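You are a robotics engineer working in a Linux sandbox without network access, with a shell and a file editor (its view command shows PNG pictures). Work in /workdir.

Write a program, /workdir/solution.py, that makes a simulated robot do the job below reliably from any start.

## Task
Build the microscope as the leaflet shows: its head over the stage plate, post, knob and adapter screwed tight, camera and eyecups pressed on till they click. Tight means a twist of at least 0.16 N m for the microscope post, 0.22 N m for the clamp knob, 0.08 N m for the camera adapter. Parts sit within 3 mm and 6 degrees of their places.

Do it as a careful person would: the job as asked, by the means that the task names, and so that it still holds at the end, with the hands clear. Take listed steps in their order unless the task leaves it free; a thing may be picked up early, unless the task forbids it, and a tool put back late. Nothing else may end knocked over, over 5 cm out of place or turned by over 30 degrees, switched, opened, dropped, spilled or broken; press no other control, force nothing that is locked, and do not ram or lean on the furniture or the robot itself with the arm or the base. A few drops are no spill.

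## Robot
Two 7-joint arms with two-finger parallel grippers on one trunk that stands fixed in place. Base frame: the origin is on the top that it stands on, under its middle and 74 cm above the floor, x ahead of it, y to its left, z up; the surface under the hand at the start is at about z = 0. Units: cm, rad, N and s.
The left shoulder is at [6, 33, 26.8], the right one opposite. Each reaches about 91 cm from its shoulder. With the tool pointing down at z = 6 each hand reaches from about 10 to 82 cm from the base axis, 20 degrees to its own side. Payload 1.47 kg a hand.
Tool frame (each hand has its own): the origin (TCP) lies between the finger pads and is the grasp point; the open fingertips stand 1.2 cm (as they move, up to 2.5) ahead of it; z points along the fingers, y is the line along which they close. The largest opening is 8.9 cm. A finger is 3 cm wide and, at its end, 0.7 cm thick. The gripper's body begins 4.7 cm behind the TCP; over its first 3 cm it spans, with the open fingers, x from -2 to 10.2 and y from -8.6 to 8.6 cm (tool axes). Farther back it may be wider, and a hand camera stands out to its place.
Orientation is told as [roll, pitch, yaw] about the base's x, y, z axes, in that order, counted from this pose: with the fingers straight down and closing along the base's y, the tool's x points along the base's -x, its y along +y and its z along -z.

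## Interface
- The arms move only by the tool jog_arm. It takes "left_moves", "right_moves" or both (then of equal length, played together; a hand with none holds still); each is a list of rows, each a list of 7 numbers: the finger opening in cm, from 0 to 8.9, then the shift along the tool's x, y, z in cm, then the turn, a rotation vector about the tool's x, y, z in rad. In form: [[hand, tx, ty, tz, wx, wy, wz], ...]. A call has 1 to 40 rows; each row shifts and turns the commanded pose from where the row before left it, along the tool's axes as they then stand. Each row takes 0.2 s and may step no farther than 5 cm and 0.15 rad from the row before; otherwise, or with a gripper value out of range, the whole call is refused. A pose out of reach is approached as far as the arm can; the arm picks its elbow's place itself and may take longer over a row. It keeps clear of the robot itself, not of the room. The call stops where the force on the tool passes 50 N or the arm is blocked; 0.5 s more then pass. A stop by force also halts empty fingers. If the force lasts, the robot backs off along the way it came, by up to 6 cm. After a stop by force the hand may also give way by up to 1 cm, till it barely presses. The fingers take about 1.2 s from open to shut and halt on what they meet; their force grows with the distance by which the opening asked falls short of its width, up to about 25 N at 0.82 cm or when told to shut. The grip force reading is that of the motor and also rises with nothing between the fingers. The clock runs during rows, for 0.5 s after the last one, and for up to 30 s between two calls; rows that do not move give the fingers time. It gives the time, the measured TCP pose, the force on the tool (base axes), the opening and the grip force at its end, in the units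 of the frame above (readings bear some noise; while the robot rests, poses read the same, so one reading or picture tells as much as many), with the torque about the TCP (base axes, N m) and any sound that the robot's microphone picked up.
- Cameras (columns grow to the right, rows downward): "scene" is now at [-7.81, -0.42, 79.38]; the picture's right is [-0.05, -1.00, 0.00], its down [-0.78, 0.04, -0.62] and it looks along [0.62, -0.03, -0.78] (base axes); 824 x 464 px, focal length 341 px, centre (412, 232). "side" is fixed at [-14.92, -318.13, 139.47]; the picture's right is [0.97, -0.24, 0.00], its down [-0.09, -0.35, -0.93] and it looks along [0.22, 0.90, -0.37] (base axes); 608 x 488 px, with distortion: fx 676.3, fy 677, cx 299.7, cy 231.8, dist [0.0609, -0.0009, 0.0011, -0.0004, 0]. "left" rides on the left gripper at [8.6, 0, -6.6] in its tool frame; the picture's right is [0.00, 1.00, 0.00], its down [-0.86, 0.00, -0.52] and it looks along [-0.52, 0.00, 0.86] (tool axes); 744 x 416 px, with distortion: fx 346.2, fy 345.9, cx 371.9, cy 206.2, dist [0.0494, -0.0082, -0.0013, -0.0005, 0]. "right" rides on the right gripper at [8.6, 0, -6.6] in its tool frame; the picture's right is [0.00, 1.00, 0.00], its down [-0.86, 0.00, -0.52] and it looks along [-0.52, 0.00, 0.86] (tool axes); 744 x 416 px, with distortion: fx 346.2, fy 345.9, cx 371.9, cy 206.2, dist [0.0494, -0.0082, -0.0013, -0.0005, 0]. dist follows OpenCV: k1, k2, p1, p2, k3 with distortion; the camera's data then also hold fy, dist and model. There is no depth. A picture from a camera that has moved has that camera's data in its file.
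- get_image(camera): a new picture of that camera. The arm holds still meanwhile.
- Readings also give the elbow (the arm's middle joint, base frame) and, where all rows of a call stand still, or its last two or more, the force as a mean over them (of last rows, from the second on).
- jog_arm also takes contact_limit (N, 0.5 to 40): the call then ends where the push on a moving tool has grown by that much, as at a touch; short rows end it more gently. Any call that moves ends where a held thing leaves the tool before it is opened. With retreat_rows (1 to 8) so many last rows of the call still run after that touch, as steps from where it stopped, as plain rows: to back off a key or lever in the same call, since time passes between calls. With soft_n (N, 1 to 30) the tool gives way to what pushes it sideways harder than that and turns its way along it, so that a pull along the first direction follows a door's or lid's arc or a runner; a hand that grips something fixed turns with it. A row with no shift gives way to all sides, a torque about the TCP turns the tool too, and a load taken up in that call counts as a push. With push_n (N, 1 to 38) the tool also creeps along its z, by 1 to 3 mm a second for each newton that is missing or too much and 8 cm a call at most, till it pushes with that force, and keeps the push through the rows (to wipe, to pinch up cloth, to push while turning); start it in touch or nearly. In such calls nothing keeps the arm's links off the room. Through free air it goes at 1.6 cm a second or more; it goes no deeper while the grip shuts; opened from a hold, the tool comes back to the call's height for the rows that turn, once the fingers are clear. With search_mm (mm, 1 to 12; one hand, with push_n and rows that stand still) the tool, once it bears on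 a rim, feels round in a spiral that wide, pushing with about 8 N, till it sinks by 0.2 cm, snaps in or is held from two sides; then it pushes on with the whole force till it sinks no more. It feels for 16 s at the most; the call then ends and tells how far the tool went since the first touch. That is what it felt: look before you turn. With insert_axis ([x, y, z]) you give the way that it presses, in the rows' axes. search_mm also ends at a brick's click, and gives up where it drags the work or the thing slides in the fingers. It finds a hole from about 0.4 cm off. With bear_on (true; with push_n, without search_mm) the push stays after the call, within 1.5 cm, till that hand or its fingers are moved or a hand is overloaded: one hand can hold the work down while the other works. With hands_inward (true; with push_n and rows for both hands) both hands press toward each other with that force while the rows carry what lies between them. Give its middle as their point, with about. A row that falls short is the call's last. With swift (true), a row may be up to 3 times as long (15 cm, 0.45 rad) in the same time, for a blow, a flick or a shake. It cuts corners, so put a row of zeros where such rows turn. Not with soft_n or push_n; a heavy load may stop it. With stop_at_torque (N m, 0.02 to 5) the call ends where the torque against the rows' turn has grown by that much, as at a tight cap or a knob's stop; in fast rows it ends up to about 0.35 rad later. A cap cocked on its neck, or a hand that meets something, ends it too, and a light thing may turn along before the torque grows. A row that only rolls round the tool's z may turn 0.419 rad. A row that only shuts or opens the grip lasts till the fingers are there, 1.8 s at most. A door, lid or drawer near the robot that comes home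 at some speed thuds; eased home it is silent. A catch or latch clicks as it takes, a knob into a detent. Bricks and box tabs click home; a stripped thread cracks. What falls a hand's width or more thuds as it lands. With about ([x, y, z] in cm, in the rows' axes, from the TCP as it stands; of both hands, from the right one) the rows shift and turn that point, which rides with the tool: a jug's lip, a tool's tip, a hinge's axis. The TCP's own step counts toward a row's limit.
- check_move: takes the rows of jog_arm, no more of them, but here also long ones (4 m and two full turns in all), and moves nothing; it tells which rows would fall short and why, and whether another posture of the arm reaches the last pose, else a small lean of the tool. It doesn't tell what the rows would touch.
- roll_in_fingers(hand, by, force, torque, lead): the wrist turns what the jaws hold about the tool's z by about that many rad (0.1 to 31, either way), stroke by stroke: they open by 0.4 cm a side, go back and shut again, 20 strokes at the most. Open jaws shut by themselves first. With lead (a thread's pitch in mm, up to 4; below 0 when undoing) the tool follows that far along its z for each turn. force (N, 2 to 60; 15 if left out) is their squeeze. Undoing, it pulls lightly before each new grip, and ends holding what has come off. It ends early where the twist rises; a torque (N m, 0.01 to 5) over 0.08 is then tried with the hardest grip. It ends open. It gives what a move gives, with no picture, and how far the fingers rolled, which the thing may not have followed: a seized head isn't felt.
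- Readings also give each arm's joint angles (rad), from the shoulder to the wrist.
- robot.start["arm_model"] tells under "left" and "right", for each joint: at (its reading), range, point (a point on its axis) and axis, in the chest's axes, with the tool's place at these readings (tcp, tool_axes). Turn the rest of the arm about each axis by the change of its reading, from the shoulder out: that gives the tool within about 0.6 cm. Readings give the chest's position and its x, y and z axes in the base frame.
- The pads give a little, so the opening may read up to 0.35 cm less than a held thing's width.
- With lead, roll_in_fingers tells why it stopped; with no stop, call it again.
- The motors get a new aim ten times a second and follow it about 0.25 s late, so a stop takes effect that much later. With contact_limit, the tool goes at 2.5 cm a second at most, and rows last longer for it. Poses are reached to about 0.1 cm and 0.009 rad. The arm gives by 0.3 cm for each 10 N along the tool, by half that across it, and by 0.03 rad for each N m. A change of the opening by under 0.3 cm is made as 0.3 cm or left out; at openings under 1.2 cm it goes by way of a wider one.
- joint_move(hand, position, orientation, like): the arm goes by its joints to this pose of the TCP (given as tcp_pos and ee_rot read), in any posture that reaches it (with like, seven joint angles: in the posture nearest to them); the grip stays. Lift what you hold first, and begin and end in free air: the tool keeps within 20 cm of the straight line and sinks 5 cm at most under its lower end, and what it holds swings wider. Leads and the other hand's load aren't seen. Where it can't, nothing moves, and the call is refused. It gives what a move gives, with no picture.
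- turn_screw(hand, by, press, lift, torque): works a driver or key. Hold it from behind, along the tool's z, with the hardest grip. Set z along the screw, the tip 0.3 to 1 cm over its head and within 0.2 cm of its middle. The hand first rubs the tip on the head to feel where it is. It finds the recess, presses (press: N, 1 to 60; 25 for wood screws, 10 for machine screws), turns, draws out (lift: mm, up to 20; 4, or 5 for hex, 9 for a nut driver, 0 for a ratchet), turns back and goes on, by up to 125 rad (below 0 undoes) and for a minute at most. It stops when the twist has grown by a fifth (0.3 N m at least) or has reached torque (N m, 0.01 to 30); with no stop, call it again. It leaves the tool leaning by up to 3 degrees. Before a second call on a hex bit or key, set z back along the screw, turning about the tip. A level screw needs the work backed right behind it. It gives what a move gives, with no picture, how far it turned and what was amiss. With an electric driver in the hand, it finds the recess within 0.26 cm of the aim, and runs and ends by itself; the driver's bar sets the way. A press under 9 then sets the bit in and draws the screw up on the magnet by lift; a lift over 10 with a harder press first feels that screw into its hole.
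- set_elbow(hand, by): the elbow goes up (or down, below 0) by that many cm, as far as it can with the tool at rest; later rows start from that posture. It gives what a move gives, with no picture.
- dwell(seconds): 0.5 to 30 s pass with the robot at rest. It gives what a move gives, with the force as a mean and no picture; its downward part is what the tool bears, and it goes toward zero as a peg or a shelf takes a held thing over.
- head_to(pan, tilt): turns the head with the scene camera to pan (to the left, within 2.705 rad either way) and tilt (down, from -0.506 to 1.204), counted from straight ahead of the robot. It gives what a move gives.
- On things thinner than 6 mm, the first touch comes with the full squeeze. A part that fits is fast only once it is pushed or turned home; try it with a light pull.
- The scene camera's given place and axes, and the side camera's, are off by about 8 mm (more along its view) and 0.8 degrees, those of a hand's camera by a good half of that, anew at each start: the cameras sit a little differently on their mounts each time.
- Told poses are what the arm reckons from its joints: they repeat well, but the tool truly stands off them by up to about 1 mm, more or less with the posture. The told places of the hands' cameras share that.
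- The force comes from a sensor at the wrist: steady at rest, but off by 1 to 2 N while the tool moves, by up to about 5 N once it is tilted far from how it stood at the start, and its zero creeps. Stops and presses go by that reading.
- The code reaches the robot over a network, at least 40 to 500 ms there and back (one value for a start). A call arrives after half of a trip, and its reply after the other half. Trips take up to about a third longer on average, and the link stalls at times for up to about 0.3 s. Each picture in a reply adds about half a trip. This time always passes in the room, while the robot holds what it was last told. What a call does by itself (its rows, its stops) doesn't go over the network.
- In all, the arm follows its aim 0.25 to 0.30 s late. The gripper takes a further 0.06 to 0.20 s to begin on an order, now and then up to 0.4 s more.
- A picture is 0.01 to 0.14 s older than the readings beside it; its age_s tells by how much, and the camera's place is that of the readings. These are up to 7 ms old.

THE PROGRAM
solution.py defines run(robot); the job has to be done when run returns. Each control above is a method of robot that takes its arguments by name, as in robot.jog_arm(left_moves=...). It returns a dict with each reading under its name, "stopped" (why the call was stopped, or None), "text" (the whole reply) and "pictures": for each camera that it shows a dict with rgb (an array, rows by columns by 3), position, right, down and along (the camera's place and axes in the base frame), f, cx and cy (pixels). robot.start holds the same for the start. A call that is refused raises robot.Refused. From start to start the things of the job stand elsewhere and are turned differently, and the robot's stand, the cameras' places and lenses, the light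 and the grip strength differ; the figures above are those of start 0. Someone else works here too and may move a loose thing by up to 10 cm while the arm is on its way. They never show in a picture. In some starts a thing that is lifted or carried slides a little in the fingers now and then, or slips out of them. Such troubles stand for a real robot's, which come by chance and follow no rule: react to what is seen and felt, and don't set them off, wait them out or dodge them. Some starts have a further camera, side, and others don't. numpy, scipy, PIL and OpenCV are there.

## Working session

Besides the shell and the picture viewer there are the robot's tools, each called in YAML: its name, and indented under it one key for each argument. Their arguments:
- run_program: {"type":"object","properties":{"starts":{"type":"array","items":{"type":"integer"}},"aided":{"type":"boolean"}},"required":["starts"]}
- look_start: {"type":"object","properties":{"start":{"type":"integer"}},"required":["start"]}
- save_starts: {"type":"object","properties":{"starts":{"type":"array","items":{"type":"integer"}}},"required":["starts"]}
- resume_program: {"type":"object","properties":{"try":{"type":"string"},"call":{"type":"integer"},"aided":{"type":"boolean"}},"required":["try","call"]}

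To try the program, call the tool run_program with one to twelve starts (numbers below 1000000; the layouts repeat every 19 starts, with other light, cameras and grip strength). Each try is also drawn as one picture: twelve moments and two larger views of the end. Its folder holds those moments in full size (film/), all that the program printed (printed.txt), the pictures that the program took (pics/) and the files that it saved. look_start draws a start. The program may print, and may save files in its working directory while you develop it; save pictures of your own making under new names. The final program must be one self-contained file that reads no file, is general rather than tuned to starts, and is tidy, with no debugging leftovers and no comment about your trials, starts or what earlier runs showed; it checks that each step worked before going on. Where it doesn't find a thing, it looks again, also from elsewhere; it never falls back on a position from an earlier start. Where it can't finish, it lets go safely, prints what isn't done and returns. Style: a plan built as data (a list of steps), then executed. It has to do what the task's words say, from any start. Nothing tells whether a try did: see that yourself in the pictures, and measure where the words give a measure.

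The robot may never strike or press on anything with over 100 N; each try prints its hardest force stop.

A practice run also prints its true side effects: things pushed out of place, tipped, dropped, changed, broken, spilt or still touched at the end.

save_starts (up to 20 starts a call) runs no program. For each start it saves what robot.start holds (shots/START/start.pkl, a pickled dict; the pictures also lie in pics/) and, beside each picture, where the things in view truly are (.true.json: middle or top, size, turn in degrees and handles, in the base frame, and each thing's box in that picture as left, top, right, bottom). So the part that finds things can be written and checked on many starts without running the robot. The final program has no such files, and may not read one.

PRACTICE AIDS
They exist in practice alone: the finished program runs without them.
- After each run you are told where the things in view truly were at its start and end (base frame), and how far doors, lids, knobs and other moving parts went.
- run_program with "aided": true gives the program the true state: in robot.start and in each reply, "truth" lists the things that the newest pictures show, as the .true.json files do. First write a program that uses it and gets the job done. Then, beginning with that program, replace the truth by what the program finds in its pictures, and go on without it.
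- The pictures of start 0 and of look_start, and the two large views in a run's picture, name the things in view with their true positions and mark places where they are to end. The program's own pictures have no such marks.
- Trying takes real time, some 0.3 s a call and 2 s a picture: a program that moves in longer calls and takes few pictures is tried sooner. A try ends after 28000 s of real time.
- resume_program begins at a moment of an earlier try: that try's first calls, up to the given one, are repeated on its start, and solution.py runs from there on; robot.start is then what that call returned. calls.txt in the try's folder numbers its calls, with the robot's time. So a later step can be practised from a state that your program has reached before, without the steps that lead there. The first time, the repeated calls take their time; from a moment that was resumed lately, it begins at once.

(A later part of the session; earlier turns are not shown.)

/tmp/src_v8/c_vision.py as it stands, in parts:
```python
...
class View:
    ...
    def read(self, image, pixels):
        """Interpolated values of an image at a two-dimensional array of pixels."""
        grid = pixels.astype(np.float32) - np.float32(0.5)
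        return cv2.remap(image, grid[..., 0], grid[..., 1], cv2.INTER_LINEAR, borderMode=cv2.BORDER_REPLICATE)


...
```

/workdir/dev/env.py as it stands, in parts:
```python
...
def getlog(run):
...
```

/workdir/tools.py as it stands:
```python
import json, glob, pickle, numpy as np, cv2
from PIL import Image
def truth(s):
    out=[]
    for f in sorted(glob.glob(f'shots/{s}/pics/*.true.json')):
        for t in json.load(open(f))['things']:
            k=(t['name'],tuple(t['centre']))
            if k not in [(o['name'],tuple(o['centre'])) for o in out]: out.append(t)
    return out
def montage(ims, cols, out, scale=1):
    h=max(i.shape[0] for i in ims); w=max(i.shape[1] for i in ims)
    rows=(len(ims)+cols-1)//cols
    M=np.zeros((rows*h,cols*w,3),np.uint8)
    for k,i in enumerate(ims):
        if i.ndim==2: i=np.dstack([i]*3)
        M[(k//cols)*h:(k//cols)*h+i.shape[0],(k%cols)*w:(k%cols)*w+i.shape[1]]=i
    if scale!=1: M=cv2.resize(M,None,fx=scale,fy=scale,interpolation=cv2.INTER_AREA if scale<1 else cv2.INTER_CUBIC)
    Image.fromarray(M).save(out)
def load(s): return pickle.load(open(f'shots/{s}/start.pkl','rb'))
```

```bash
cd /workdir && cat src/j_job.py
```

```text
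# ---------------------------------------------------------------- doing the job

EXTRA_TORQUE = 0.1
OFF_LINE = 0.14
PUSHING_WIDTH = 2.2
TIGHT = 'rose to the torque asked for'


class Job:
    """Carries the parts and joins them."""

    def __init__(self, robot):
        readings = dict(robot.start)
        self.hands = [Hand(robot, side, readings) for side in ('left', 'right')]
        self.bench = Bench(self.hands)
        self.lookout = Lookout(self.bench)
        self.joining = None  # the hand that has begun to join a part and has not finished

    # ---- carrying

    def come_near(self, hand, thing, T, grip, width, lead):
        """Takes a hand to where its straight way to a part's pose T begins; returns the variant of T that it chose."""
        poses = alike(thing.kind, T)
        [result] = access(self.bench, [hand], poses @ grip, width, lead, [thing])
        joints = result.shut_joints if hand.load else result.open_joints
        cost = result.cost + 0.1 * np.abs(joints - hand.joints).sum(1)
        for index in np.argsort(cost)[:4]:
            if np.isfinite(cost[index]):
                hand.loose_opening = result.opening[index]
                if not hand.load:
                    hand.set_opening(hand.loose_opening)
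                if self.bench.travel(hand, joints[index]):
                    return poses[index]
        raise NoWay(f'the {hand.side} hand finds no way with the {thing.kind}')

    def grasp(self, hand, thing, grip, views):
        """Grips a part that the views show, unless it has been moved meanwhile."""
        thing.T = self.come_near(hand, thing, thing.T, grip.T, grip.width, way_out(thing))
        view = hand.look()
        if thing.doubted and self.lookout.is_gone(thing, view):
            raise Trouble(f'the {thing.kind} is not where it was')
        self.lookout.refit(thing, [view, view, *views[-1:]])
        tool = thing.T @ grip.T
        if not hand.move(backed(tool, 3.5), stride=1.0, contact_limit=6):
            hand.move(tool, stride=0.5, contact_limit=6)
        miss = (inverse(tool) @ hand.T)[:3, 3]
        note('descent', (hand.readings['stopped'] or '')[:20], miss, hand.reading('wrist_force'))
        if np.linalg.norm(miss) < 0.5 and not (thing.doubted and self.lookout.is_gone(thing, hand.look())):
            hand.set_opening(0)
            note('width', hand.width, grip.width, hand.reading('wrist_force'), hand.reading('gripper_force'))
            if -0.6 - GIVE.get(thing.kind, 0) < hand.width - grip.width < 0.6:
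                hand.load, hand.grip = thing, grip.closed.T @ pose(miss * (1, 0, 1))
                hand.load_width = grip.width
                hand.least_width = hand.width - 0.6 - GIVE.get(thing.kind, 0) * bool(thing.sunk)
                return
        self.back_off(hand)
        raise Trouble(f'the fingers missed the {thing.kind}')

    def lift(self, hand):
        """Lifts the gripped part clear; tells whether it came."""
        stopped = hand.move(shifted(hand.T, way_out(hand.load)), stride=0.8, contact_limit=12)
        note('lifted', stopped, hand.width, hand.reading('wrist_force'))
        if not stopped:
            hand.load.sunk = hand.load.rolled = 0.0
        return not stopped

    def check_hold(self, hand):
        """Looks at how the part sits between the fingers; returns the view."""
        view = hand.look()
        if not self.lookout.refit_load(hand, view) and hand.load.doubted:
            raise Trouble(f'the {hand.load.kind} is not seen between the fingers')
        return view

    def back_off(self, hand):
        hand.set_opening(hand.loose_opening)
        hand.move(backed(hand.T, APPROACH), stride=1.2)

    def release(self, hand, sunk=0.0):
        thing, hand.load = hand.load, None
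        thing.T, thing.sunk = hand.T @ inverse(hand.grip), sunk
        self.back_off(hand)

    def put_down(self, hand, T):
        thing = hand.load
        T = self.come_near(hand, thing, T, hand.grip, hand.load_width, LIFT * Z)
        self.lookout.refit_load(hand, hand.look())
        if not hand.move(shifted(T, 0.6 * Z) @ hand.grip, stride=1.0, contact_limit=4):
            hand.move(shifted(T, -0.3 * Z) @ hand.grip, stride=0.1, contact_limit=2.5)
        hand.press(-Z, 1.5)
        note('put down', (hand.T @ inverse(hand.grip) - T)[:3, 3], hand.reading('wrist_force'))
        self.release(hand)
        thing.T = T

    def set_aside(self, hand):
        """Puts the held part down at the handiest free place."""
        thing, taking = hand.load, np.array([[0 if other is hand else np.inf for other in self.hands]])
        thing.T = hand.T @ inverse(hand.grip)
        for leg in legs_aside(self.bench, thing, [Grip(hand.grip, hand.load_width, 0)], taking):
            with suppress(NoWay):
                return self.put_down(hand, leg.T)
        raise NoWay(f'there is no place for the {thing.kind}')

    # ---- joining

    def lower(self, hand, step, goal):
        """Lets the held part down along the axis of its seat until it bears; tells whether it has gone in."""
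        axis = goal[:3, 2]

        def height():
            return (inverse(goal) @ hand.T @ inverse(hand.grip))[2, 3] - step.catch

        near = np.clip((step.depth - step.catch) / 2, 0.25, 0.45)
        hand.move(shifted(goal, axis * (step.depth + 0.4)) @ hand.grip, stride=0.5, contact_limit=4)
        rep('above', hand, goal)
        for _ in range(2):
            deep = shifted(hand.T, -axis * (height() + step.catch))
            hand.move(deep, stride=0.2 if step.depth < 5 else 0.5, contact_limit=4, soft_n=1.5)
            for _ in range(4):
                before = height()
                hand.press(-axis, 3)
                rep('press', hand, goal)
                if not near <= height() < before - 0.05:
                    break
            if height() < near:
                return height() > -1.0
            before = height()
            sank = 'sank' in (hand.press(-axis, 8, search_mm=4) or '') or height() < before - 0.5
            rep('search', hand, goal)
            if hand.heard_click or height() < near + 0.4 * sank:
                return True
            if not sank:
                break
        return False

    def roll(self, hand, step, thing, by):
        """Turns a part on its thread; tells whether it has come tight."""
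        torque = (step.torque + EXTRA_TORQUE) * (1 if by > 0 else 2)
        reply = hand.call('roll_in_fingers', hand=hand.side, by=by, force=25, torque=torque,
                          lead=math.copysign(10 * step.pitch, by))
        thing.rolled += reply.get('fingers rolled', 0)
        note('roll', by, thing.rolled, reply['stopped'], hand.sounds)
        return TIGHT in (reply['stopped'] or '')

    def screw(self, hand, step, thing):
        """Turns a part until it is tight, and tells whether it is; one that binds too early is undone again."""
        due = 2 * PI * step.catch / step.pitch
        tight = any(self.roll(hand, step, thing, 31) for _ in range(3 + int(due / 15)))
        if tight and thing.rolled < 0.75 * due:
            self.roll(hand, step, thing, -min(31, abs(thing.rolled) + 2))
            return False
        return tight

    def click(self, hand, axis):
        """Presses harder and harder until a click is heard or the fingers slide; tells whether it has clicked."""
        start = hand.T
        for force in (10, 14, 17, 20, 24, 30):
            if hand.heard_click or (start - hand.T)[:3, 3] @ axis > 1.0:
                break
            hand.press(-axis, force, 5)
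            note('push', force, hand.reading('wrist_force'), hand.sounds)
        return hand.heard_click

    def push_on_top(self, hand, thing):
        """Presses a part that stands in its seat with the fingertips on its top; tells whether it has clicked."""
        axis, top = thing.T[:3, 2], apply(thing.T, hull_points(thing.kind)[:, 2].max() * Z)
        hand.set_opening(PUSHING_WIDTH)
        tip = (-1.5 * np.clip(5 * axis @ hand.T[:3, 0], -1, 1), 0, fingertip(PUSHING_WIDTH))
        touching = shifted(hand.T, top - apply(hand.T, tip))
        clicked = False
        if not hand.move(shifted(touching, 1.2 * axis), stride=1.0, contact_limit=4):
            hand.move(shifted(touching, -0.5 * axis), stride=0.2, contact_limit=4)
            clicked = self.click(hand, axis)
        hand.move(shifted(touching, 2 * axis), backed(shifted(touching, 2 * axis), 4), stride=1.2)
        return clicked

    def fasten(self, hand, step, stuck):
        """Makes the part in the seat fast as the step asks, and lets go of it; it is `stuck` if it has borne a pull."""
        thing, seat = hand.load, self.bench.seat_of(step)
        if step.join == 'screw':
            fast = self.screw(hand, step, thing)
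        else:
            fast = step.join == 'set' or stuck or self.click(hand, seat[:3, 2])
        self.release(hand, step.depth)
        if not fast and step.join == 'click':
            thing.T = seat @ pose(step.catch * Z)
            fast = self.push_on_top(hand, thing)
        if not fast:
            raise Trouble(f'the {step.name} has not come fast')
        self.joining = None

    def insert(self, hand, step, T):
        """Brings the held part over the pose T in its seat and lets it down into it."""
        bench, thing, lead = self.bench, hand.load, T[:3, 2] * (step.depth + 1.5)
        T = self.come_near(hand, thing, T, hand.grip, hand.load_width, T[:3, 2] * step.lead)
        variant = inverse(bench.seat_of(step)) @ T
        self.check_hold(hand)
        hand.move(shifted(T, lead) @ hand.grip, stride=0.8, contact_limit=4)
        checkpoint(self, step.name + ' hover')
        for _ in range(2):
            view = self.check_hold(hand)
            askew = angle_between(hand.grip[:3, 2], -Z) > 0.08 or np.linalg.norm(hand.grip[:2, 3]) > 0.22
            if askew and step.join == 'screw':
                raise Trouble(f'the {step.name} is held askew')
            goal = self.lookout.sight_seat(step, view, Thing(thing.kind, view.tool @ inverse(hand.grip))) @ variant
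            hand.sounds, self.joining = '', hand
            if self.lower(hand, step, goal):
                return
            rise = (shifted(goal, lead) @ hand.grip - hand.T)[:3, 3] @ goal[:3, 2]
            if hand.move(shifted(hand.T, rise * goal[:3, 2]), stride=0.5, contact_limit=12):
                return
        raise Trouble(f'the {step.name} does not go in')

    # ---- a whole step

    def free(self, hand):
        """Frees a hand after a trouble: it sets its part aside, or looks for it if it has lost it."""
        thing = hand.load
        if thing is None:
            return
        hand.load = None
        hand.jog(hand.still(6))
        if hand.width > 0.3:
            hand.load, hand.least_width = thing, 0.3
            self.set_aside(hand)
        else:
            thing.T, thing.sunk, thing.dropped = hand.T @ inverse(hand.grip), 0.0, True
            hand.move(shifted(hand.T, 4 * Z), stride=1.0, contact_limit=8)
            hand.set_opening(WIDE_OPEN)
            self.lookout.find_again(thing, hand)

    def recover(self, step):
        """Frees both hands and, if a joint has failed, looks at how far the microscope has given way."""
        bench = self.bench
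        for hand in self.hands:
            self.free(hand)
        hand, self.joining = self.joining, None
        if hand:
            was = bench.seat_of(step)
            bench.give_way_to(hand)
            self.lookout.review(hand, bench.built[step.host])
            for thing in bench.loose(step.kind):
                if thing.sunk:
                    thing.T = bench.seat_of(step) @ inverse(was) @ thing.T

    def carry(self, step, leg, views):
        """Takes a part along one leg of its way."""
        hand, thing = leg.hand, leg.thing
        self.bench.give_way_to(hand)
        self.grasp(hand, thing, leg.grip, views)
        hand.sounds = ''
        stuck = not self.lift(hand)
        if stuck and not (leg.in_seat and thing.sunk):
            self.release(hand, thing.sunk)
            raise Trouble(f'the {thing.kind} does not come free')
        if not stuck:
            self.check_hold(hand)
            if not leg.in_seat:
                return self.put_down(hand, leg.T)
            self.insert(hand, step, leg.T)
        self.fasten(hand, step, stuck)

    def bring(self, step):
        """Brings a part into its seat, leg by leg, and makes it fast there; returns the last leg."""
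        bench, examined, troubles = self.bench, {}, []
        things = bench.loose(step.kind)
        for _ in range(30):
            try:
                self.recover(step)
                things = [thing for thing in things if thing.sunk] or things
                goal = bench.seat_of(step)
                leg = next_leg(bench, things, goal, goal[:3, 2] * step.lead, step.join == 'screw')
                note('leg', leg.thing.kind, leg.cost, *((leg.hand.side, (GRIPS[leg.thing.kind] + [leg.grip]).index(leg.grip), leg.grip.cost, leg.T[:3, 3], leg.in_seat) if leg.hand else ()))
                if leg.cost == np.inf:
                    unsure = [thing for thing in things if all(thing is not seen for _, seen in examined)]
                    if not unsure:
                        raise Lost('the fingers find no way to it')
                    leg = Leg(np.inf, unsure[0], min(self.hands, key=lambda h: -h.outward * unsure[0].T[1, 3]))
                if (leg.hand, leg.thing) not in examined:
                    examined[leg.hand, leg.thing] = self.lookout.examine(leg.hand, leg.thing)
                    continue
                views, examined = examined[leg.hand, leg.thing], {}
                leg.thing.failed.append((leg.hand, leg.grip))
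                self.carry(step, leg, views)
                leg.thing.failed.pop()
                if leg.T is goal:
                    return leg
                things = [leg.thing] if leg.thing in things and leg.cost > 0 else things
            except Trouble as trouble:
                note('TROUBLE', trouble, self.hands[0].readings['stopped'], [hand.sounds for hand in self.hands])
                examined, troubles = {}, [*troubles, trouble]
                if sum(isinstance(earlier, Lost) for earlier in troubles) == 3:
                    break
        raise troubles[-1] if troubles else Trouble('it needs too many new grips')

    def confirm(self, step, hand, thing):
        """Looks at a part that has been let go in its seat; if it sits right, it joins the microscope."""
        bench = self.bench
        strength, shift, turn = self.lookout.seat_error(step, thing, self.lookout.review(hand, thing))
        if strength < SEEN:
            return False
        thing.T = bench.seat_of(step)
        if step.join == 'set':
            thing.T = thing.T @ pose(shift, spin(turn))
            if np.linalg.norm(shift) > 0.28 or abs(turn[2]) > 0.07 or np.linalg.norm(turn) > 0.09:
                return False
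        thing.built, bench.built[step.name] = True, thing
        return True

    def install(self, step):
        for _ in range(4):
            leg = self.bring(step)
            if self.confirm(step, leg.hand, leg.thing):
                return
            note('TROUBLE not seated')
        raise Trouble('it does not sit right')

    # ---- setting built parts straight

    @contextmanager
    def holding(self, things, axial=False):
        """Has the handiest hand hold one of some built parts, and let go of it afterwards."""
        for attempts_left in reversed(range(5)):
            leg = leg_to_hold(self.bench, things, axial)
            if leg.cost == np.inf:
                raise NoWay(f'the fingers find no way to the {leg.thing.kind}')
            hand, thing, place = leg.hand, leg.thing, leg.thing.T
            note('hold', thing.kind, leg.cost, hand.side, GRIPS[thing.kind].index(leg.grip))
            try:
                self.bench.give_way_to(hand)
                self.grasp(hand, thing, leg.grip, [])
                break
            except Trouble:
                note('TROUBLE', __import__('sys').exception())
                thing.failed.append((hand, leg.grip))
                if not attempts_left:
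                    raise
            finally:
                thing.T, hand.load = place, None
        try:
            yield hand
        finally:
            self.back_off(hand)

    @contextmanager
    def slackened(self, step):
        """Undoes the screw of a step a little, if there is one, and tightens it again afterwards."""
        screws = [self.bench.built[step.name]] if step else []
        for thing in screws:
            with self.holding(screws, axial=True) as hand:
                self.roll(hand, step, thing, -1.0)
        try:
            yield
        finally:
            for thing in screws:
                with self.holding(screws, axial=True) as hand:
                    if not self.screw(hand, step, thing):
                        raise Trouble(f'the {step.name} has not come fast again')

    def straighten(self, step):
        bench, part = self.bench, self.bench.built[step.part]
        for attempts_left in reversed(range(4)):
            offset = apply(inverse(bench.built['base'].T) @ part.T, step.mark)[1]
            note('offset', step.name, offset)
            if abs(offset) < OFF_LINE * (1 if attempts_left else 2):
                return
            if attempts_left:
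                swing_by = part.T @ turned(-Z * offset / step.mark[0]) @ inverse(part.T)
                with self.slackened(step.clamp), self.holding([bench.built[name] for name in step.handles]) as hand:
                    hand.move(swing_by @ hand.T, stride=0.1, contact_limit=8)
                    note('swung', hand.readings['stopped'], hand.reading('wrist_force'))
                    for thing in bench.riders(step.part):
                        thing.T = swing_by @ thing.T
                bench.give_way_to(hand)
                self.lookout.review(hand, part)
        raise Trouble(f'the {step.part} does not come straight')

    # ---- the plan's steps and its end

    def attempt(self, step):
        """Carries out a step of the plan; tells whether it has been done."""
        try:
            (self.install if isinstance(step, Step) else self.straighten)(step)
        except Trouble as trouble:
            print(f'{step.name}: {trouble}.')
            return False
        return True

    def let_go(self, hand):
        """Sets a held part aside or, failing that, lowers it onto whatever is under it."""
        with suppress(Trouble):
            self.set_aside(hand)
        if hand.load:
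            hand.load = None
            hand.move(shifted(hand.T, -hand.T[2, 3] * Z), stride=0.5, contact_limit=3)
            self.back_off(hand)

    def finish(self):
        """Lets go of what is still held, and takes both hands clear."""
        for hand in sorted(self.hands, key=lambda hand: hand.load is None):
            try:
                if hand.load:
                    self.let_go(hand)
                if self.bench.things:
                    self.bench.park(hand)
            except Trouble as trouble:
                print(f'The {hand.side} hand is not clear: {trouble}.')


def run(robot):
    job, undone = Job(robot), list(PLAN)
    try:
        job.lookout.survey(robot.start['pictures']['scene'])
        for step in PLAN:
            checkpoint(job, step.name)
            if job.attempt(step):
                undone.remove(step)
            elif isinstance(step, Step):
                break
    except Trouble as trouble:
        print(f'Stopped: {trouble}.')
    finally:
        job.finish()
        print(f'Not done: {", ".join(step.name for step in undone)}.' if undone else 'The microscope is built.')
```

```bash
cd /workdir && cat dev/t41.py; python3 dev/t41.py 34_118 136 156 left | cut -c1-220; python3 dev/t41.py 34_118 136 156 right | cut -c1-220; cat dev/env.py | head -60
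```

```text
exec(open('/workdir/dev/env.py').read())
run=sys.argv[1]; log=getlog(run); side=sys.argv[4]
for i in range(int(sys.argv[2]),int(sys.argv[3])+1):
    n,a,r=log[i]
    if n!="get_image": print(i,n,{k:v for k,v in a.items() if 'moves' not in k and k in('push_n','contact_limit')},np.array(r[side+'_tcp_pos']),np.array(r[side+'_wrist_force']),r[side+'_grip_width'],r[side+'_gripper_force'],r.get('heard'),(r['stopped'] or '')[:150])
136 jog_arm {'push_n': 1.5} [33.03 40.01 41.99] [-0.3  0.1  0.1] 2.6 0.0 None 
137 jog_arm {} [33.03 40.   41.99] [-0.3 -0.2  0. ] 2.6 0.1 None 
138 jog_arm {} [33.03 40.   41.99] [-0.2  0.1  0.1] 2.6 0.0 None 
139 joint_move {} [33.04 39.98 41.99] [-0.1 -0.1  0.1] 2.6 0.0 None 
140 joint_move {} [45.84 11.35 38.9 ] [-0.3  0.1 -0.2] 2.6 0.2 None 
141 joint_move {} [ 32.5  -31.49  10.87] [ 0.  -0.2 -0.3] 2.6 0.1 None 
143 joint_move {} [ 39.29 -35.47  13.53] [-0.3  0.1 -0.2] 2.6 0.0 None 
145 joint_move {} [ 39.28 -35.46  13.51] [-0.3  0.3 -0.1] 2.6 0.0 None 
136 jog_arm {'push_n': 1.5} [ 40.5  -34.23   3.3 ] [-0.6  0.   2.7] 1.2 27.5 None 
137 jog_arm {} [ 40.51 -34.25   3.18] [0.4 0.  0.2] 2.6 0.1 None 
138 jog_arm {} [ 42.79 -34.02   9.81] [ 0.3 -0.1 -0.4] 2.6 0.0 None 
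139 joint_move {} [ 32.93 -49.99  42.01] [-0.2  0.1  0.4] 2.6 0.1 None 
140 joint_move {} [ 33.01 -49.99  41.95] [ 0.1 -0.1 -0.1] 2.6 0.0 None 
141 joint_move {} [ 33.01 -50.    41.96] [ 0.2 -0.1  0. ] 2.6 0.1 None 
143 joint_move {} [ 33.01 -50.    41.95] [ 0.  -0.1  0. ] 2.6 0.1 None 
145 joint_move {} [ 33.01 -50.    41.96] [ 0.2 -0.2  0. ] 2.6 0.1 None 
import sys,glob,os; os.chdir('/workdir'); sys.path.insert(0,'/workdir'); sys.path.insert(0,'/workdir/dev')
from tools import *
for _f in sorted(glob.glob('src/*.py')): exec(compile(open(_f).read(),_f,'exec'))
np.set_printoptions(precision=2,suppress=True,linewidth=200)
def overlay(v,items,size=400,pad=14,centre=None):
    O=[(Outline(v,S,T),T) for S,T in items]; pts=[o.locate(T)[0] for o,T in O if len(o.points)]
    if not pts: return np.zeros((size,size,3),np.uint8)
    at=np.vstack(pts)
    lo=np.maximum(at.min(0)-pad,0).astype(int); hi=np.minimum(at.max(0)+pad,v.size).astype(int); k=size/max(hi-lo)
    im=cv2.resize((255*(v.raw[lo[1]:hi[1],lo[0]:hi[0]]/255.)**0.6).astype(np.uint8),None,fx=k,fy=k,interpolation=cv2.INTER_CUBIC)
    for p in at: cv2.circle(im,tuple((((p-lo)*k-0.5)*16).astype(int)),12,(255,40,0),-1,cv2.LINE_AA,4)
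    return im
def rundir(run):
    a=str(run).split('_'); return glob.glob(f'/workdir/runs/{int(a[0]):03d}_start'+(a[1] if len(a)>1 else '*'))[0]
def getlog(run):
    d=rundir(run); log=pickle.load(open(d+'/log.pkl','rb'))
    files=sorted(f for f in glob.glob(d+'/pics/*.png') if not os.path.basename(f).startswith('000_')); files.sort(key=lambda f:int(os.path.basename(f).split('_')[0])); k=0
    k=len(files)-sum(len(r['pictures']) for n,a,r in log[1:] if isinstance(r,dict) and r.get('pictures'))
    class Lazy(dict):
        def __missing__(s,key):
            if key=='rgb': return np.array(Image.open(s['file']).convert('RGB'))
            raise KeyError(key)
    for c,p in list((log[0][2].get('pictures') or {}).items()): log[0][2]['pictures'][c]=Lazy(p,file=f'{d}/pics/000_{c}.png')
    for name,a,rep in log[1:]:
        if isinstance(rep,dict) and rep.get('pictures'):
            for c,p in list(rep['pictures'].items()):
                rep['pictures'][c]=Lazy(p,file=files[k]); assert files[k].endswith(c+'.png'),(files[k],c); k+=1
    return log
def start_of(run): return int(rundir(run).split('start')[-1])
class Replay:
    class Refused(Exception): pass
    class End(BaseException): pass
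    def __init__(s,run,upto=None): s.log=getlog(run); s.start=s.log[0][2]; s.n=0; s.upto=upto or len(s.log)-1
    def __getattr__(s,name):
        def call(**k):
            s.n+=1
            if s.n>s.upto: raise s.End('end')
            nm,a,rep=s.log[s.n]
            if nm!=name: raise s.End(f'diverged at {s.n}: {name} vs {nm}')
            if isinstance(rep,str): raise s.Refused(rep)
            return rep
        return call
def pics_of(log): return [(i,a['camera'],rep['pictures'][a['camera']],rep) for i,(n,a,rep) in enumerate(log) if n=='get_image']

SURVEYS=['6_0']+[f'7_{s}' for s in range(20,31)]+[f'8_{s}' for s in range(32,38)]
NAMES={'stage plate':'stage plate','spot lamp':'lamp','spacer sleeve':'sleeve','focus arm':'focus arm','microscope head':'head','eyepiece':'eyepiece','microscope post':'post','clamp knob':'knob','eyecup':'eyecup','camera adapter':'adapter','microscope camera':'camera','microscope leaflet':'leaflet','microscope base':'base'}
def survey_data(run):
    log=getlog(run); r=Replay(run); readings=dict(r.start); hands={s:Hand(r,s,readings) for s in('left','right')}; views={'left':[],'right':[]}
    tr=truth(start_of(run)%19); b=[t for t in tr if 'base' in t['name']][0]['centre']
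    for i,c,p,rep in pics_of(log)[:14]:
        v=View(p); v.tool=v.told@inverse(CAMERA_MOUNT); v.screens=[s.moved(v.tool) for s in finger_solids(8.9)]; views[c].append(v)
    for c,h in hands.items():
        base,st=calibrate(h,views[c][:3],pose((b[0]+1,b[1]-1,0.7)))
        for v in views[c][3:]: v.set_mount(h.mount); v.set_white(h.white)
    return list(hands.values()),views,base,tr

exec(open('dev/rec.py').read().split('class Recorder')[0])
def note(*a): print(*[_fmt(x) for x in a])
def checkpoint(job,name): pass
def job_at(run,name):Traceback (most recent call last):
  File "/workdir/dev/t41.py", line 5, in <module>
    if n!="get_image": print(i,n,{k:v for k,v in a.items() if 'moves' not in k and k in('push_n','contact_limit')},np.array(r[side+'_tcp_pos']),np.array(r[side+'_wrist_force']),r[side+'_grip_width'],r[side+'_gripper_force'],r.get('heard'),(r['stopped'] or '')[:150])
                                                                                                                            ~^^^^^^^^^^^^^^^^^
TypeError: string indices must be integers, not 'str'
Traceback (most recent call last):
  File "/workdir/dev/t41.py", line 5, in <module>
    if n!="get_image": print(i,n,{k:v for k,v in a.items() if 'moves' not in k and k in('push_n','contact_limit')},np.array(r[side+'_tcp_pos']),np.array(r[side+'_wrist_force']),r[side+'_grip_width'],r[side+'_gripper_force'],r.get('heard'),(r['stopped'] or '')[:150])
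                                                                                                                            ~^^^^^^^^^^^^^^^^^
TypeError: string indices must be integers, not 'str'
```

```bash
cd /workdir && cat src/g_grips.py
```

```text
# ---------------------------------------------------------------- grips

SPREADS = (1.4, 0.8)
APPROACH = 7.0
LIFT = 5.0
REGRIP_COST, SPARE_COST = 2.5, 6.0
SLACK = 0.4  # a part may be let go this far over the ground, where the fingers come down first
GIVE = {'eyecup': 1.7}
LAMP_BEAM = unit((0.63, 0, -0.77))


@dataclass(frozen=True, eq=False)
class Grip:
    """The tool's pose in a part's frame, the part's width there, and how little the grip is liked.

    `roll` is the turn about the part's own axis that the closing fingers will take out.
    """
    T: np.ndarray
    width: float
    cost: float
    roll: float = 0.0

    @property
    def closed(self):
        return Grip(turned(-Z * self.roll) @ self.T, self.width, self.cost)

    @property
    def axial(self):
        return self.T[2, 2] < -0.999


def pinch(width, lean, corner, x, z, cost=0.0, frame=np.eye(4)):
    """The two grips, camera ahead and behind, whose fingers lean from the z axis of a frame in the part by `lean`.

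    They close along the frame's y. The point of the fingertips' edge that is `corner` off its middle (above 0: the
    upper side) lies at x and z.
    """
    T = frame @ pose((x, 0, z), spin(Y * lean) @ TOOL_DOWN) @ pose((-corner, 0, -fingertip(width)))
    return [Grip(T @ turned(Z * flip), width, cost) for flip in (0, PI)]


def round_grips(width, tip, low, leans, liked=0.0):
    """Grips on a round part from straight above, tips at height `tip`, and leaning, their low corner at `low`."""
    return [pinch(width, 0, 0, 0, tip, liked)[0],
            *(grip for lean in leans
              for grip in pinch(width, lean, -1.5, max(0.25, 1.4 - 1.7 * lean), low, 0.3 + lean))]


def lamp_grips():
    """From above on the head and slanted on the foot, for the socket; the others free a lamp from a tight place."""
    grips = pinch(1.8, 0, 0, 1.9, 5.2, 1.0)
    for side in (turned(Z * PI / 2), turned(-Z * PI / 2)):
        for lean, z in ((0.5, 2.5), (0.65, 2.8), (0.8, 3.1), (0.95, 3.3)):
            grips += pinch(1.17, lean, 1.5, -0.42, z, 1.5 * abs(lean - 0.8), side)
        for x, shallow in ((-0.42, 1.0), (-0.15, 2.0), (0.18, 4.0)):
            for lean, corner, z, cost in ((1.0, 1.5, 1.6, 1), (1.3, 1.5, 3.3, 0), (1.3, 1.5, 1.8, 1),
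                                          (PI / 2, 0, 2.1, 0), (PI / 2, 0, 3.3, 0.5), (PI / 2, 0, 0.3, 1),
                                          (1.85, -1.5, 0.6, 0), (1.85, -1.5, 1.9, 0.5),
                                          (2.2, -1.5, 0.9, 0.5), (2.2, -1.5, 2.2, 1)):
                grips += pinch(1.17, lean, corner, x, z, shallow + cost, side)
        for lean, corner, z in ((1.2, 1.5, 7.0), (PI / 2, 0, 6.0), (1.95, -1.5, 5.0)):
            grips += pinch(3.35, lean, corner, -0.45, z, 4.0, pose(X * 1.42) @ side)
    for up in (Y, -Y):
        head = pose((1.61, 0, 6.66), np.c_[np.cross(LAMP_BEAM, up), LAMP_BEAM, up])
        for outward in (0, 0.7):
            for z, cost in ((-0.55, 3.0), (-0.3, 5.0)):
                grips += pinch(2.58, 0, 0, outward * up[1], z, cost, head)
    return grips


def focus_arm_grips():
    """Across the focus knobs, from the collar to the block's front, across the block's top, and across the collar."""
    grips = pinch(3.8, 0, 0, 3.25, 5.05, 3.0)
    for lean in (0, -0.3, 0.3, -0.6, 0.6):
        sin, cos, cost = math.sin(lean), math.cos(lean), 2 * abs(lean)
        grips += pinch(7.26, lean, 0, 3.25 - 1.5 * sin, 3.3 - 1.5 * cos, cost)
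        grips += pinch(6.82, lean, 0, -1.3 * sin, 4.3 - 1.3 * cos, 1.0 + cost, pose(X * 1.45, spin(Z * PI / 2)))
    return grips + pinch(3.94, 0, 0, -0.3, 3.0, 3.0) + pinch(3.94, -0.5, 0, 0.1, 3.3, 3.0)


GRIPS = {
    'stage plate': [pinch(5.8, 0, 0, 0, 0.38)[0], *pinch(5.8, 0.2, -1.5, 1.2, 0.12, 2.0)],
    'lamp': lamp_grips(),
    'post': [pinch(2.49, 0, 0, 0, 13.6)[0],
             *(grip for lean in (0.75, 0.9, 1.05, 1.2) for deep, cost in ((1.4, 0), (1.05, 1.0))
               for grip in pinch(2.49, lean, 1.5, -deep, 10.5, cost + abs(lean - 0.9)))],
    'sleeve': [pinch(3.34, 0, 0, 0, 8.0, 1.0)[0],
               *(grip for lean in (0.65, 0.8, 1.0, 1.2)
                 for grip in pinch(3.34, lean, 0, -1.3 * math.sin(lean), 8.6 - 1.3 * math.cos(lean), lean))],
    'focus arm': focus_arm_grips(),
    'knob': round_grips(3.56, 0.4, 0.15, (0.25, 0.5, 0.8)),
    'head': [grip for lean in (0, -0.25, -0.5) for grip in pinch(5.8, lean, 0, -0.6, 5.4, 2 * abs(lean))],
    'adapter': round_grips(3.4, 0.6, 0.3, (0.25, 0.5, 0.8)),
    'camera': round_grips(3.94, 0.7, 0.4, (0.25, 0.5, 0.8)),
    'eyepiece': round_grips(3.08, 2.1, 2.0, (0.5, 0.65, 0.8, 0.95, 1.1), 1.0),
    'eyecup': round_grips(3.44, 0.2, 0.15, (0.5, 0.65, 0.8, 0.95, 1.1), 1.0),
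}


# Where else the fingers can close on a part: its width, a point between the pads, the way they close, and the roll.
SITES = {
    'stage plate': [(5.8, 0.4 * Z, Y, 0)],
    'lamp': [*((1.17 * (math.cos(roll) + abs(math.sin(roll))), z * Z, spin(Z * roll) @ way, roll)
               for z in (0.8, 2.6) for way in (X, Y) for roll in (-0.56, -0.28, 0, 0.28, 0.56)),
             *((1.76, (1.95, 0, 6.25), spin(LAMP_BEAM * k * PI / 6) @ Y, 0) for k in range(6))],
    'post': [(2.49, z * Z, Y, 0) for z in (5.0, 8.4, 12.0)],
    'sleeve': [(3.34, z * Z, Y, 0) for z in (3.0, 5.5, 8.0)],
    'focus arm': [(7.26, (3.25, 0, 3.3), Y, 0), (6.85, (1.45, 0, 4.0), X, 0), (6.0, (2.8, 0, 3.0), Z, 0),
                  (3.94, (0, 0, 3.0), Y, 0), (6.78, (8.42, 0, 0.9), Y, 0)],
    'knob': [(3.56, 0.9 * Z, Y, 0)],
    'head': [*((5.8, (x, 0, z), Y, 0) for x in (-1.8, 0.3) for z in (5.3, 7.5)),
             (5.02, 2 * Z, X, 0), (5.02, 2 * Z, Y, 0),
             *((3.6, apply(BRIDGE, y * Y), BRIDGE[:3, 0], 0) for y in (-3.2, 3.2))],
    'adapter': [(3.4, 1.45 * Z, Y, 0)],
    'camera': [(3.94, 1.85 * Z, Y, 0)],
    'eyepiece': [(3.08, 3.0 * Z, Y, 0)],
    'eyecup': [(3.44, 0.74 * Z, Y, 0)],
}


def alike(kind, T):
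    """The poses in which a part looks the same as at T."""
    return np.array([T @ turned(Z * yaw) for yaw in (np.arange(24) * PI / 12 if kind in ROUND else [0.0])])


def backed(tools, distance):
    return tools @ pose((0, 0, -distance))


@cache
def spare_grips(kind):
    """Grips from all sides, for a part that lies awkwardly."""
    found = []
    for width, at, closing, roll in SITES[kind]:
        grips = []
        for lean, flip, x in product(np.arange(16) * PI / 8, (0, PI), (-1, 0, 1)):
            site = pose(at, swing(Y, closing) @ spin(Y * lean) @ spin(Z * flip))
            cost = SPARE_COST + abs(x) + 3 * abs(roll)
            grips += [Grip(site @ pose((x, 0, depth - fingertip(width))), width, cost + shallow, roll)
                      for depth, shallow in ((0.3, 3.0), (0.8, 1.0), (1.5, 0.0))]
        tools, balls = np.array([grip.T for grip in grips]), gripper_balls(width)
        room = np.min([clearance(MODELS[kind], carried(balls, backed(tools, distance)), balls[:, 3], 0.0)
                       for distance in (0, 1.5, 3)], 0)
        found += [grip for grip, free in zip(grips, room > -0.08) if free]
    return found


@dataclass
class Access:
    """For each of several tool poses: its cost, the opening to come and go with, and the postures short of it."""
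    cost: np.ndarray
    opening: np.ndarray
    open_joints: np.ndarray
    shut_joints: np.ndarray


def access(bench, hands, tools, width, lead, but):
    """How each hand gets at tool poses: with open fingers along the tool, and with a part along the vector `lead`."""
    def least_room(poses, opening):
        return bench.gripper_room(np.concatenate(poses), opening, but).reshape(len(poses), -1).min(0)

    openings = np.minimum(width + np.array(SPREADS), WIDE_OPEN)
    index = np.flatnonzero(tools[:, 2, 2] < 0.1)
    index = index[least_room([tools[index]], width) > -0.06] if len(index) else index
    opening = np.zeros(len(tools))
    results = [Access(np.full(len(tools), np.inf), opening, *np.zeros((2, len(tools), 7))) for _ in hands]
    if len(index):
        near = tools[index]
        opened = np.array([least_room([backed(near, d) for d in (0, 1, 2.2, 4, APPROACH)], o) for o in openings])
        stops = np.linspace(0 * lead, lead, 3 + int(np.linalg.norm(lead) / 2.5))
        shut = least_room([shifted(near, stop) for stop in stops], width)
        ends = np.minimum(least_room([backed(near, APPROACH)], openings[0]), least_room([shifted(near, lead)], width))
        squeeze = np.where(opened > 0.03, 1.5 * ramp(opened, 0.8, 0.03) + np.array([[0], [0.7]]), np.inf)
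        tight = squeeze.min(0) + 2 * ramp(shut, 0.1, -0.06) + ramp(ends, 2, 0.7)
        opening[index] = openings[squeeze.argmin(0)]
        free = np.isfinite(tight) & (shut > -0.06) & (ends > 0.7)
        index, tight = index[free], tight[free]
    for hand, result in zip(hands, results) if len(index) else ():
        joints, cost = bench.postures(hand, tools[index])
        result.open_joints[index], open_cost = bench.postures(hand, backed(tools[index], APPROACH), joints)
        result.shut_joints[index], shut_cost = bench.postures(hand, shifted(tools[index], lead), joints)
        result.cost[index] = tight + np.max([cost, open_cost, shut_cost], 0)
    return results


def grip_costs(bench, kind, poses, lead, grips, but):
    """The cost of holding a part at each of the poses, as an array over grips, hands and poses."""
    variants = np.concatenate([alike(kind, T) for T in poses])
    costs, widths = np.zeros((len(grips), 2, len(poses))), np.array([grip.width for grip in grips])
    for width in np.unique(widths):
        same = np.flatnonzero(widths == width)
        results = access(bench, bench.hands, np.concatenate([variants @ grips[i].T for i in same]), width, lead, but)
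        for h, result in enumerate(results):
            costs[same, h] = result.cost.reshape(len(same), len(poses), -1).min(-1)
    return costs + np.array([grip.cost / 2 for grip in grips])[:, None, None]


def free_poses(bench, thing, rest, spot_count=12):
    """Poses on level ground, with room around them, at which a part can be put down; and how cramped each is."""
    kind, mat, base = thing.kind, bench.one('mat'), bench.one('base')
    solids = bench.solids([thing, mat, base]) + base.solids()[1:]
    spots = apply(mat.T, [(x, y, 0) for x in np.arange(-16.5, 13, 1.5) for y in np.arange(-45, 46, 1.5)])[:, :2]
    around = spots[:, None] + 2.9 * np.array([(1, 1), (1, -1), (-1, 1), (-1, -1)])
    spots = np.c_[spots, bench.ground(spots)][np.ptp(bench.ground(around), axis=1) == 0]
    room = clearance(solids, (spots + 0.3 * Z)[:, None], np.zeros(1), 9.0)
    worth, poses = np.where(room > 3, room - 0.08 * np.linalg.norm(spots[:, :2] - (50, 0), axis=1), -np.inf), []
    while spot_count and np.isfinite(worth).any():
        spot, spot_count = spots[worth.argmax()], spot_count - 1
        worth[np.linalg.norm(spots - spot, axis=1) < 6] = -np.inf
        poses += [pose(spot) @ turned(Z * yaw) @ rest
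                  for yaw in ([0.0] if kind in ROUND and abs(rest[2, 2]) > 0.99 else np.arange(12) * PI / 6)]
    poses, balls = np.reshape(poses, (-1, 4, 4)), model_balls(kind)
    footprints = carried(balls, poses)[..., :2]
    heights = np.concatenate([bench.ground(footprints + 0.9 * np.array(d)) for d in ((1, 1), (-1, -1))], 1)
    room = clearance(solids, carried(balls, poses), balls[:, 3], 5.0)
    fits = (np.ptp(heights, axis=1) == 0) & (room > 0.9)
    return poses[fits], 2 * ramp(room[fits], 5, 0.9)


@dataclass
class Leg:
    """A leg of a part's way: the hand and grip that take it, and the pose that it is brought to, in a seat or free."""
    cost: float
    thing: Thing
    hand: Hand = None
    grip: Grip = None
    T: np.ndarray = None
    in_seat: bool = False


def way_out(thing):
    """The straight way on which a part is lifted from where it is."""
    return thing.T[:3, 2] * (thing.sunk + 1.5) if thing.sunk else LIFT * Z


def taking_costs(bench, thing, but=(), spare=False):
    """The cost of taking a part from where it is, as an array over its usual or its spare grips, and hands."""
    grips = spare_grips(thing.kind) if spare else GRIPS[thing.kind]
    failures = np.array([[thing.failed.count((hand, grip)) for hand in bench.hands] for grip in grips])
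    return grip_costs(bench, thing.kind, [thing.T], way_out(thing), grips, [thing, *but])[..., 0] + failures ** 2


def best_leg(bench, thing, costs, poses, seat_count):
    """The leg of least cost, from an array over the usual grips, hands and poses; the first poses are in the seat."""
    grip, hand, index = np.unravel_index(costs.argmin(), costs.shape)
    return Leg(costs.min(), thing, bench.hands[hand], GRIPS[thing.kind][grip], poses[index], index < seat_count)


def fit_for(kind, rest, grips, taking):
    """The indices of the few grips with which each hand can best both take a part and put it down at a rest."""
    tools = alike(kind, rest) @ np.array([grip.closed.T for grip in grips])[:, None]

    def stays_clear(index):
        balls = gripper_balls(grips[index].width + SPREADS[-1])
        return (carried(balls, tools[index])[..., 2] - balls[:, 3]).min(1).max() > 0

    return sorted({index for costs in taking.T + 12 * ramp(tools[..., 2, 2].min(1), -0.7, 0)
                   for index in islice(filter(stays_clear, np.argsort(costs)[:np.isfinite(costs).sum()]), 4)})


def legs_aside(bench, thing, grips, taking):
    """Legs that put a part down at a free place, lying as usefully as the grips allow; the best first."""
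    for rest in useful_rests(thing):
        rest = shifted(rest, SLACK * Z)
        used = fit_for(thing.kind, rest, grips, taking)
        poses, cramped = free_poses(bench, thing, rest) if used else ((), ())
        if len(poses):
            there = grip_costs(bench, thing.kind, poses, LIFT * Z, [grips[i].closed for i in used], [thing])
            costs = taking[used, :, None] + there + cramped + REGRIP_COST
            for i, hand, index in zip(*np.unravel_index(np.argsort(costs, None)[:8], costs.shape)):
                if np.isfinite(costs[i, hand, index]):
                    yield Leg(costs[i, hand, index], thing, bench.hands[hand], grips[used[i]], poses[index])


def leg_aside(bench, thing, spare=False):
    grips = spare_grips(thing.kind) if spare else GRIPS[thing.kind]
    return next(legs_aside(bench, thing, grips, taking_costs(bench, thing, spare=spare)), Leg(np.inf, thing))


def leg_to_a_stop(bench, thing, leaving, seat_stops):
    """The first leg of the best way to the seat on which a part is put down for new grips.

    `leaving` holds the cost of each usual grip and hand at the seat.
    """
    grips, taking, rest = GRIPS[thing.kind], taking_costs(bench, thing), useful_rests(thing)[0]
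    poses, cramped = free_poses(bench, thing, rest)
    poses, cramped = [*seat_stops, *poses], np.r_[np.ones(len(seat_stops)), cramped] + REGRIP_COST
    if not np.isfinite(taking).any() or not poses:
        return Leg(np.inf, thing)
    liked = [i for i, grip in enumerate(grips) if grip.cost <= 1 and grip.T[2, 2] < -0.5]
    used = sorted({*fit_for(thing.kind, rest, grips, taking), *liked})
    there = np.full((*taking.shape, len(poses)), np.inf)
    there[used] = grip_costs(bench, thing.kind, poses, LIFT * Z, [grips[i] for i in used], [thing])
    exits = leaving
    for _ in range(3):
        onward = there + cramped + (there + exits[..., None]).min((0, 1))
        exits = np.minimum(leaving, onward.min(-1))
    return best_leg(bench, thing, taking[..., None] + onward, poses, len(seat_stops))


def leg_to_hold(bench, things, axial):
    """The best hand and grip for holding one of the things where it is."""
    legs = []
    for thing in things:
        costs = taking_costs(bench, thing)
        costs[[axial and not grip.axial for grip in GRIPS[thing.kind]]] = np.inf
        legs.append(best_leg(bench, thing, costs[..., None], [thing.T], 1))
    return min(legs, key=lambda leg: leg.cost)


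def leg_to_make_room(bench, things, spare=False):
    """The best leg that moves a loose part out of the fingers' way to the things; its cost is net of the gain."""
    hindered = min(20.0, *(taking_costs(bench, thing, spare=spare).min() for thing in things))
    legs = [Leg(np.inf, things[0])]
    for thing in things if hindered > 5 else ():
        for other in bench.loose():
            if other is not thing and np.linalg.norm(other.middle() - thing.middle()) < 17:
                gain = hindered - taking_costs(bench, thing, [other], spare).min()
                if gain > 3:
                    legs.append(leg_aside(bench, other))
                    legs[-1].cost -= gain + REGRIP_COST
    return min(legs, key=lambda leg: leg.cost)


def next_leg(bench, things, goal, lead, axial):
    """The next leg in bringing one of the things to a seat; with `axial`, the last grip must lie along its axis.

    The more awkward the plain ways are, the more kinds of way are weighed.
    """
    def best():
        return min(legs, key=lambda leg: leg.cost)

    kind = things[0].kind
    leaving = grip_costs(bench, kind, [goal], lead, GRIPS[kind], things)[..., 0]
    leaving[[axial and not grip.axial for grip in GRIPS[kind]]] = np.inf
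    legs = [best_leg(bench, thing, (taking_costs(bench, thing) + leaving)[..., None], [goal], 1) for thing in things]
    if best().cost > 7:
        clearing = leg_to_make_room(bench, things)
        if clearing.cost < 0:
            return clearing
        seat_stops = [goal @ turned(Z * k * PI / 2) for k in (1, 2, 3) if kind == 'lamp']
        legs += [leg_to_a_stop(bench, thing, leaving, seat_stops) for thing in things]
    if best().cost > 18 and np.isfinite(leaving).any():
        legs += [leg_aside(bench, thing, spare=True) for thing in things]
        for leg in legs[-len(things):]:
            leg.cost += leaving.min() + 2 * REGRIP_COST
    return best() if best().cost < np.inf else leg_to_make_room(bench, things, spare=True)
```

```bash
cd /workdir && cat > dev/t50.py <<'E'
exec(open('/workdir/dev/env.py').read())
run=sys.argv[1]; log=getlog(run)
for i in range(int(sys.argv[2]),min(int(sys.argv[3])+1,len(log))):
    n,a,r=log[i]
    if n=='get_image': continue
    if isinstance(r,str): print(i,n,a.get('hand'),np.array(a.get('position')),np.array(a.get('orientation')),np.array(a.get('like')),'REFUSED',r); continue
    side=a.get('hand') or ('left' if 'left_moves' in a else 'right')
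    print(i,n,side,np.array(r[side+'_tcp_pos']),np.array(r[side+'_joint angles']),np.array(r[side+'_elbow']),(r['stopped'] or '')[:100])
E
python3 dev/t50.py 34_118 138 160; sed -n 60,100p dev/env.py; cat dev/rec.py
```

```text
138 jog_arm right [ 42.79 -34.02   9.81] [ 0.11  0.12 -0.12  2.27 -0.01  1.09  0.03] [ 14.8  -32.71  55.22] 
139 joint_move right [ 32.93 -49.99  42.01] [-0.55 -0.48 -0.01  1.94 -0.01  1.68  0.23] [ -1.69 -28.4   55.2 ] 
140 joint_move left [45.84 11.35 38.9 ] [ 0.47 -0.1   0.02  1.7   0.    1.5  -0.25] [ 8.   31.8  56.49] 
141 joint_move left [ 32.5  -31.49  10.87] [ 1.21  0.7   0.04  1.51 -0.49  0.67 -2.08] [13.9  11.6  45.89] 
143 joint_move left [ 39.29 -35.47  13.53] [ 1.13  1.05 -0.02  0.76  0.    1.1   0.08] [18.    7.61 36.7 ] 
145 joint_move right [ 33.01 -50.    41.96] [-0.54 -0.48 -0.01  1.94 -0.    1.68  0.23] [ -1.69 -28.4   55.2 ] 
146 joint_move left [ 34.55 -33.83   8.42] [0.03 0.73 3.13] [ 1.34  0.95  0.    1.18 -0.89  0.97  1.82] REFUSED it found no way there; nothing moved
147 joint_move left [ 37.74 -33.65   9.94] [ 1.24  1.   -0.01  0.98 -0.45  1.03  0.95] [15.1   7.09 38.31] 
148 joint_move left [ 34.55 -33.83   8.42] [0.03 0.73 3.13] [ 1.34  0.95  0.    1.18 -0.89  0.97  1.82] REFUSED it found no way there; nothing moved
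149 joint_move left [ 36.43 -33.48   9.03] [ 1.29  0.98 -0.01  1.08 -0.66  1.    1.39] [13.49  6.9  38.9 ] 
150 joint_move left [ 34.55 -33.83   8.42] [0.03 0.73 3.13] [ 1.34  0.95  0.    1.18 -0.89  0.97  1.82] REFUSED it found no way there; nothing moved
151 joint_move left [ 35.55 -33.58   8.75] [ 1.32  0.96 -0.01  1.13 -0.77  0.99  1.6 ] [12.78  6.8  39.2 ] 
152 joint_move left [ 34.55 -33.83   8.42] [0.03 0.73 3.13] [ 1.34  0.95  0.    1.18 -0.89  0.97  1.82] REFUSED it found no way there; nothing moved
153 joint_move left [57.02 13.21 33.17] [ 0.53  0.18 -0.    1.58 -0.39  1.36  1.46] [14.99 27.81 54.7 ] 
154 joint_move left [33.11 40.02 42.01] [-0.26 -0.6   0.    2.02  0.01  1.72  1.31] [-5.91 29.79 53.9 ] 
155 joint_move right [ 33.01 -50.    41.93] [-0.54 -0.48 -0.01  1.94 -0.    1.68  0.23] [ -1.69 -28.4   55.2 ] 
def job_at(run,name):
    log=getlog(run); st=pickle.load(open(rundir(run)+'/check.pkl','rb'))[name]
    start=log[0][2] if not os.path.exists(rundir(run)+'/origin.pkl') else pickle.load(open(rundir(run)+'/origin.pkl','rb'))[0]
    r=Replay(run); r.n=st['call']; return restore(r,st,start)
import pickle as _pickle, time as _time, traceback as _tb
_REC=[None]; _CHECK={}; _NOTES=[]
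np.set_printoptions(precision=2,suppress=True,linewidth=200)
def _fmt(a):
    if isinstance(a,(float,np.floating)): return '%.2f'%a
    return str(a).replace('\n',' / ')
def note(*a):
    _NOTES.append('[%d] '%(len(_REC[0].log)-1)+' '.join(_fmt(x) for x in a))
def rep(tag,hand,goal):
    note(tag,(hand.readings['stopped'] or '')[30:130],(inverse(goal)@hand.T@inverse(hand.grip))[:3,3],hand.reading('wrist_force'),hand.width,hand.sounds)
def checkpoint(job,name):
    ix={id(t):i for i,t in enumerate(job.bench.things)}
    _CHECK[name]=dict(call=len(_REC[0].log)-1,things=[(t.kind,t.T.copy(),t.built,t.sunk,t.rolled) for t in job.bench.things],built={k:ix[id(t)] for k,t in job.bench.built.items()},
        hands=[dict(bias=h.bias,mount=h.mount,white=h.white,correction=h.correction,opening=h.opening,loose_opening=h.loose_opening,least_width=h.least_width,load_width=h.load_width,grip=h.grip,load=ix.get(id(h.load))) for h in job.hands],readings={k:v for k,v in job.hands[0].readings.items() if k!='pictures'})
    note('==',name,'t',job.hands[0].readings['t'])
def restore(robot,state,start):
    class R:
        def __getattr__(s,n): return getattr(robot,n)
    r=R(); r.start=start; job=Job(r); job.hands[0].readings.update(state['readings']); b=job.bench
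    b.things=[Thing(*t) for t in state['things']]; b.built={k:b.things[i] for k,i in state['built'].items()}; b.set_room(pose(b.one('mat').T[:3,3]))
    for h,d in zip(job.hands,state['hands']):
        h.__dict__.update(d); h.load=None if d['load'] is None else b.things[d['load']]
    return job
class Recorder:
    """dev only: logs every call for offline replay"""
    def __init__(s, robot):
        s._r=robot; s.start=robot.start; s.Refused=robot.Refused; s.log=[('start',{},s._strip(robot.start))]
    def _strip(s,rep):
        rep=dict(rep)
        if rep.get('pictures'): rep['pictures']={c:{k:v for k,v in p.items() if k!='rgb'} for c,p in rep['pictures'].items()}
        return rep
    def __getattr__(s,name):
        f=getattr(s._r,name)
        def call(**k):
            try: rep=f(**k)
            except s._r.Refused as e:
                s.log.append((name,k,str(e))); raise
            s.log.append((name,k,s._strip(rep)))
            if rep.get('heard'): note('HEARD',rep['heard'])
            if rep.get('stopped') and not any(w in rep['stopped'] for w in ('as was asked','torque asked','it sank')): note('STOP',name,rep['stopped'][:200])
            return rep
        return call
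_run=run
def run(robot):
    r=_REC[0]=Recorder(robot)
    try: _run(r)
    except Exception: note(_tb.format_exc()[-500:]); print(_tb.format_exc()[-100:])
    finally:
        _pickle.dump(r.log,open('log.pkl','wb')); _pickle.dump(_CHECK,open('check.pkl','wb')); open('notes.txt','w').write('\n'.join(_NOTES)+'\n'); print('cpu %.0f'%_time.process_time())
```

```bash
cd /workdir && cat > dev/m.py <<'E'
import sys,glob,os,cv2,numpy as np
# usage: m.py RUNDIR first last [cols]: montage of the program's pictures
d=glob.glob('/workdir/runs/%03d_start%s'%(int(sys.argv[1].split('_')[0]),sys.argv[1].split('_')[1]))[0]
fs=sorted((f for f in glob.glob(d+'/pics/*.png') if not os.path.basename(f).startswith('000_')),key=lambda f:int(os.path.basename(f).split('_')[0]))
calls=[int(l.split()[0]) for l in open(d+'/calls.txt') if 'get_image' in l]
assert len(calls)==len(fs),(len(calls),len(fs))
a,b=int(sys.argv[2]),int(sys.argv[3]); cols=int(sys.argv[4]) if len(sys.argv)>4 else 4
w=1600//cols; h=w*416//744; ims=[]
for c,f in zip(calls,fs):
    if a<=c<=b:
        im=cv2.resize(cv2.imread(f),(w,h),interpolation=cv2.INTER_AREA); im=(255*(im/255.)**0.7).astype(np.uint8); cv2.putText(im,f'{c} {os.path.basename(f)}',(4,16),0,0.55,(0,255,255),2); ims.append(im)
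while len(ims)%cols: ims.append(np.zeros((h,w,3),np.uint8))
cv2.imwrite('/tmp/m.png',np.vstack([np.hstack(ims[i:i+cols]) for i in range(0,len(ims),cols)])); print(len(ims))
E
python3 dev/m.py 33_118 38 132 5
```

```text
30
```

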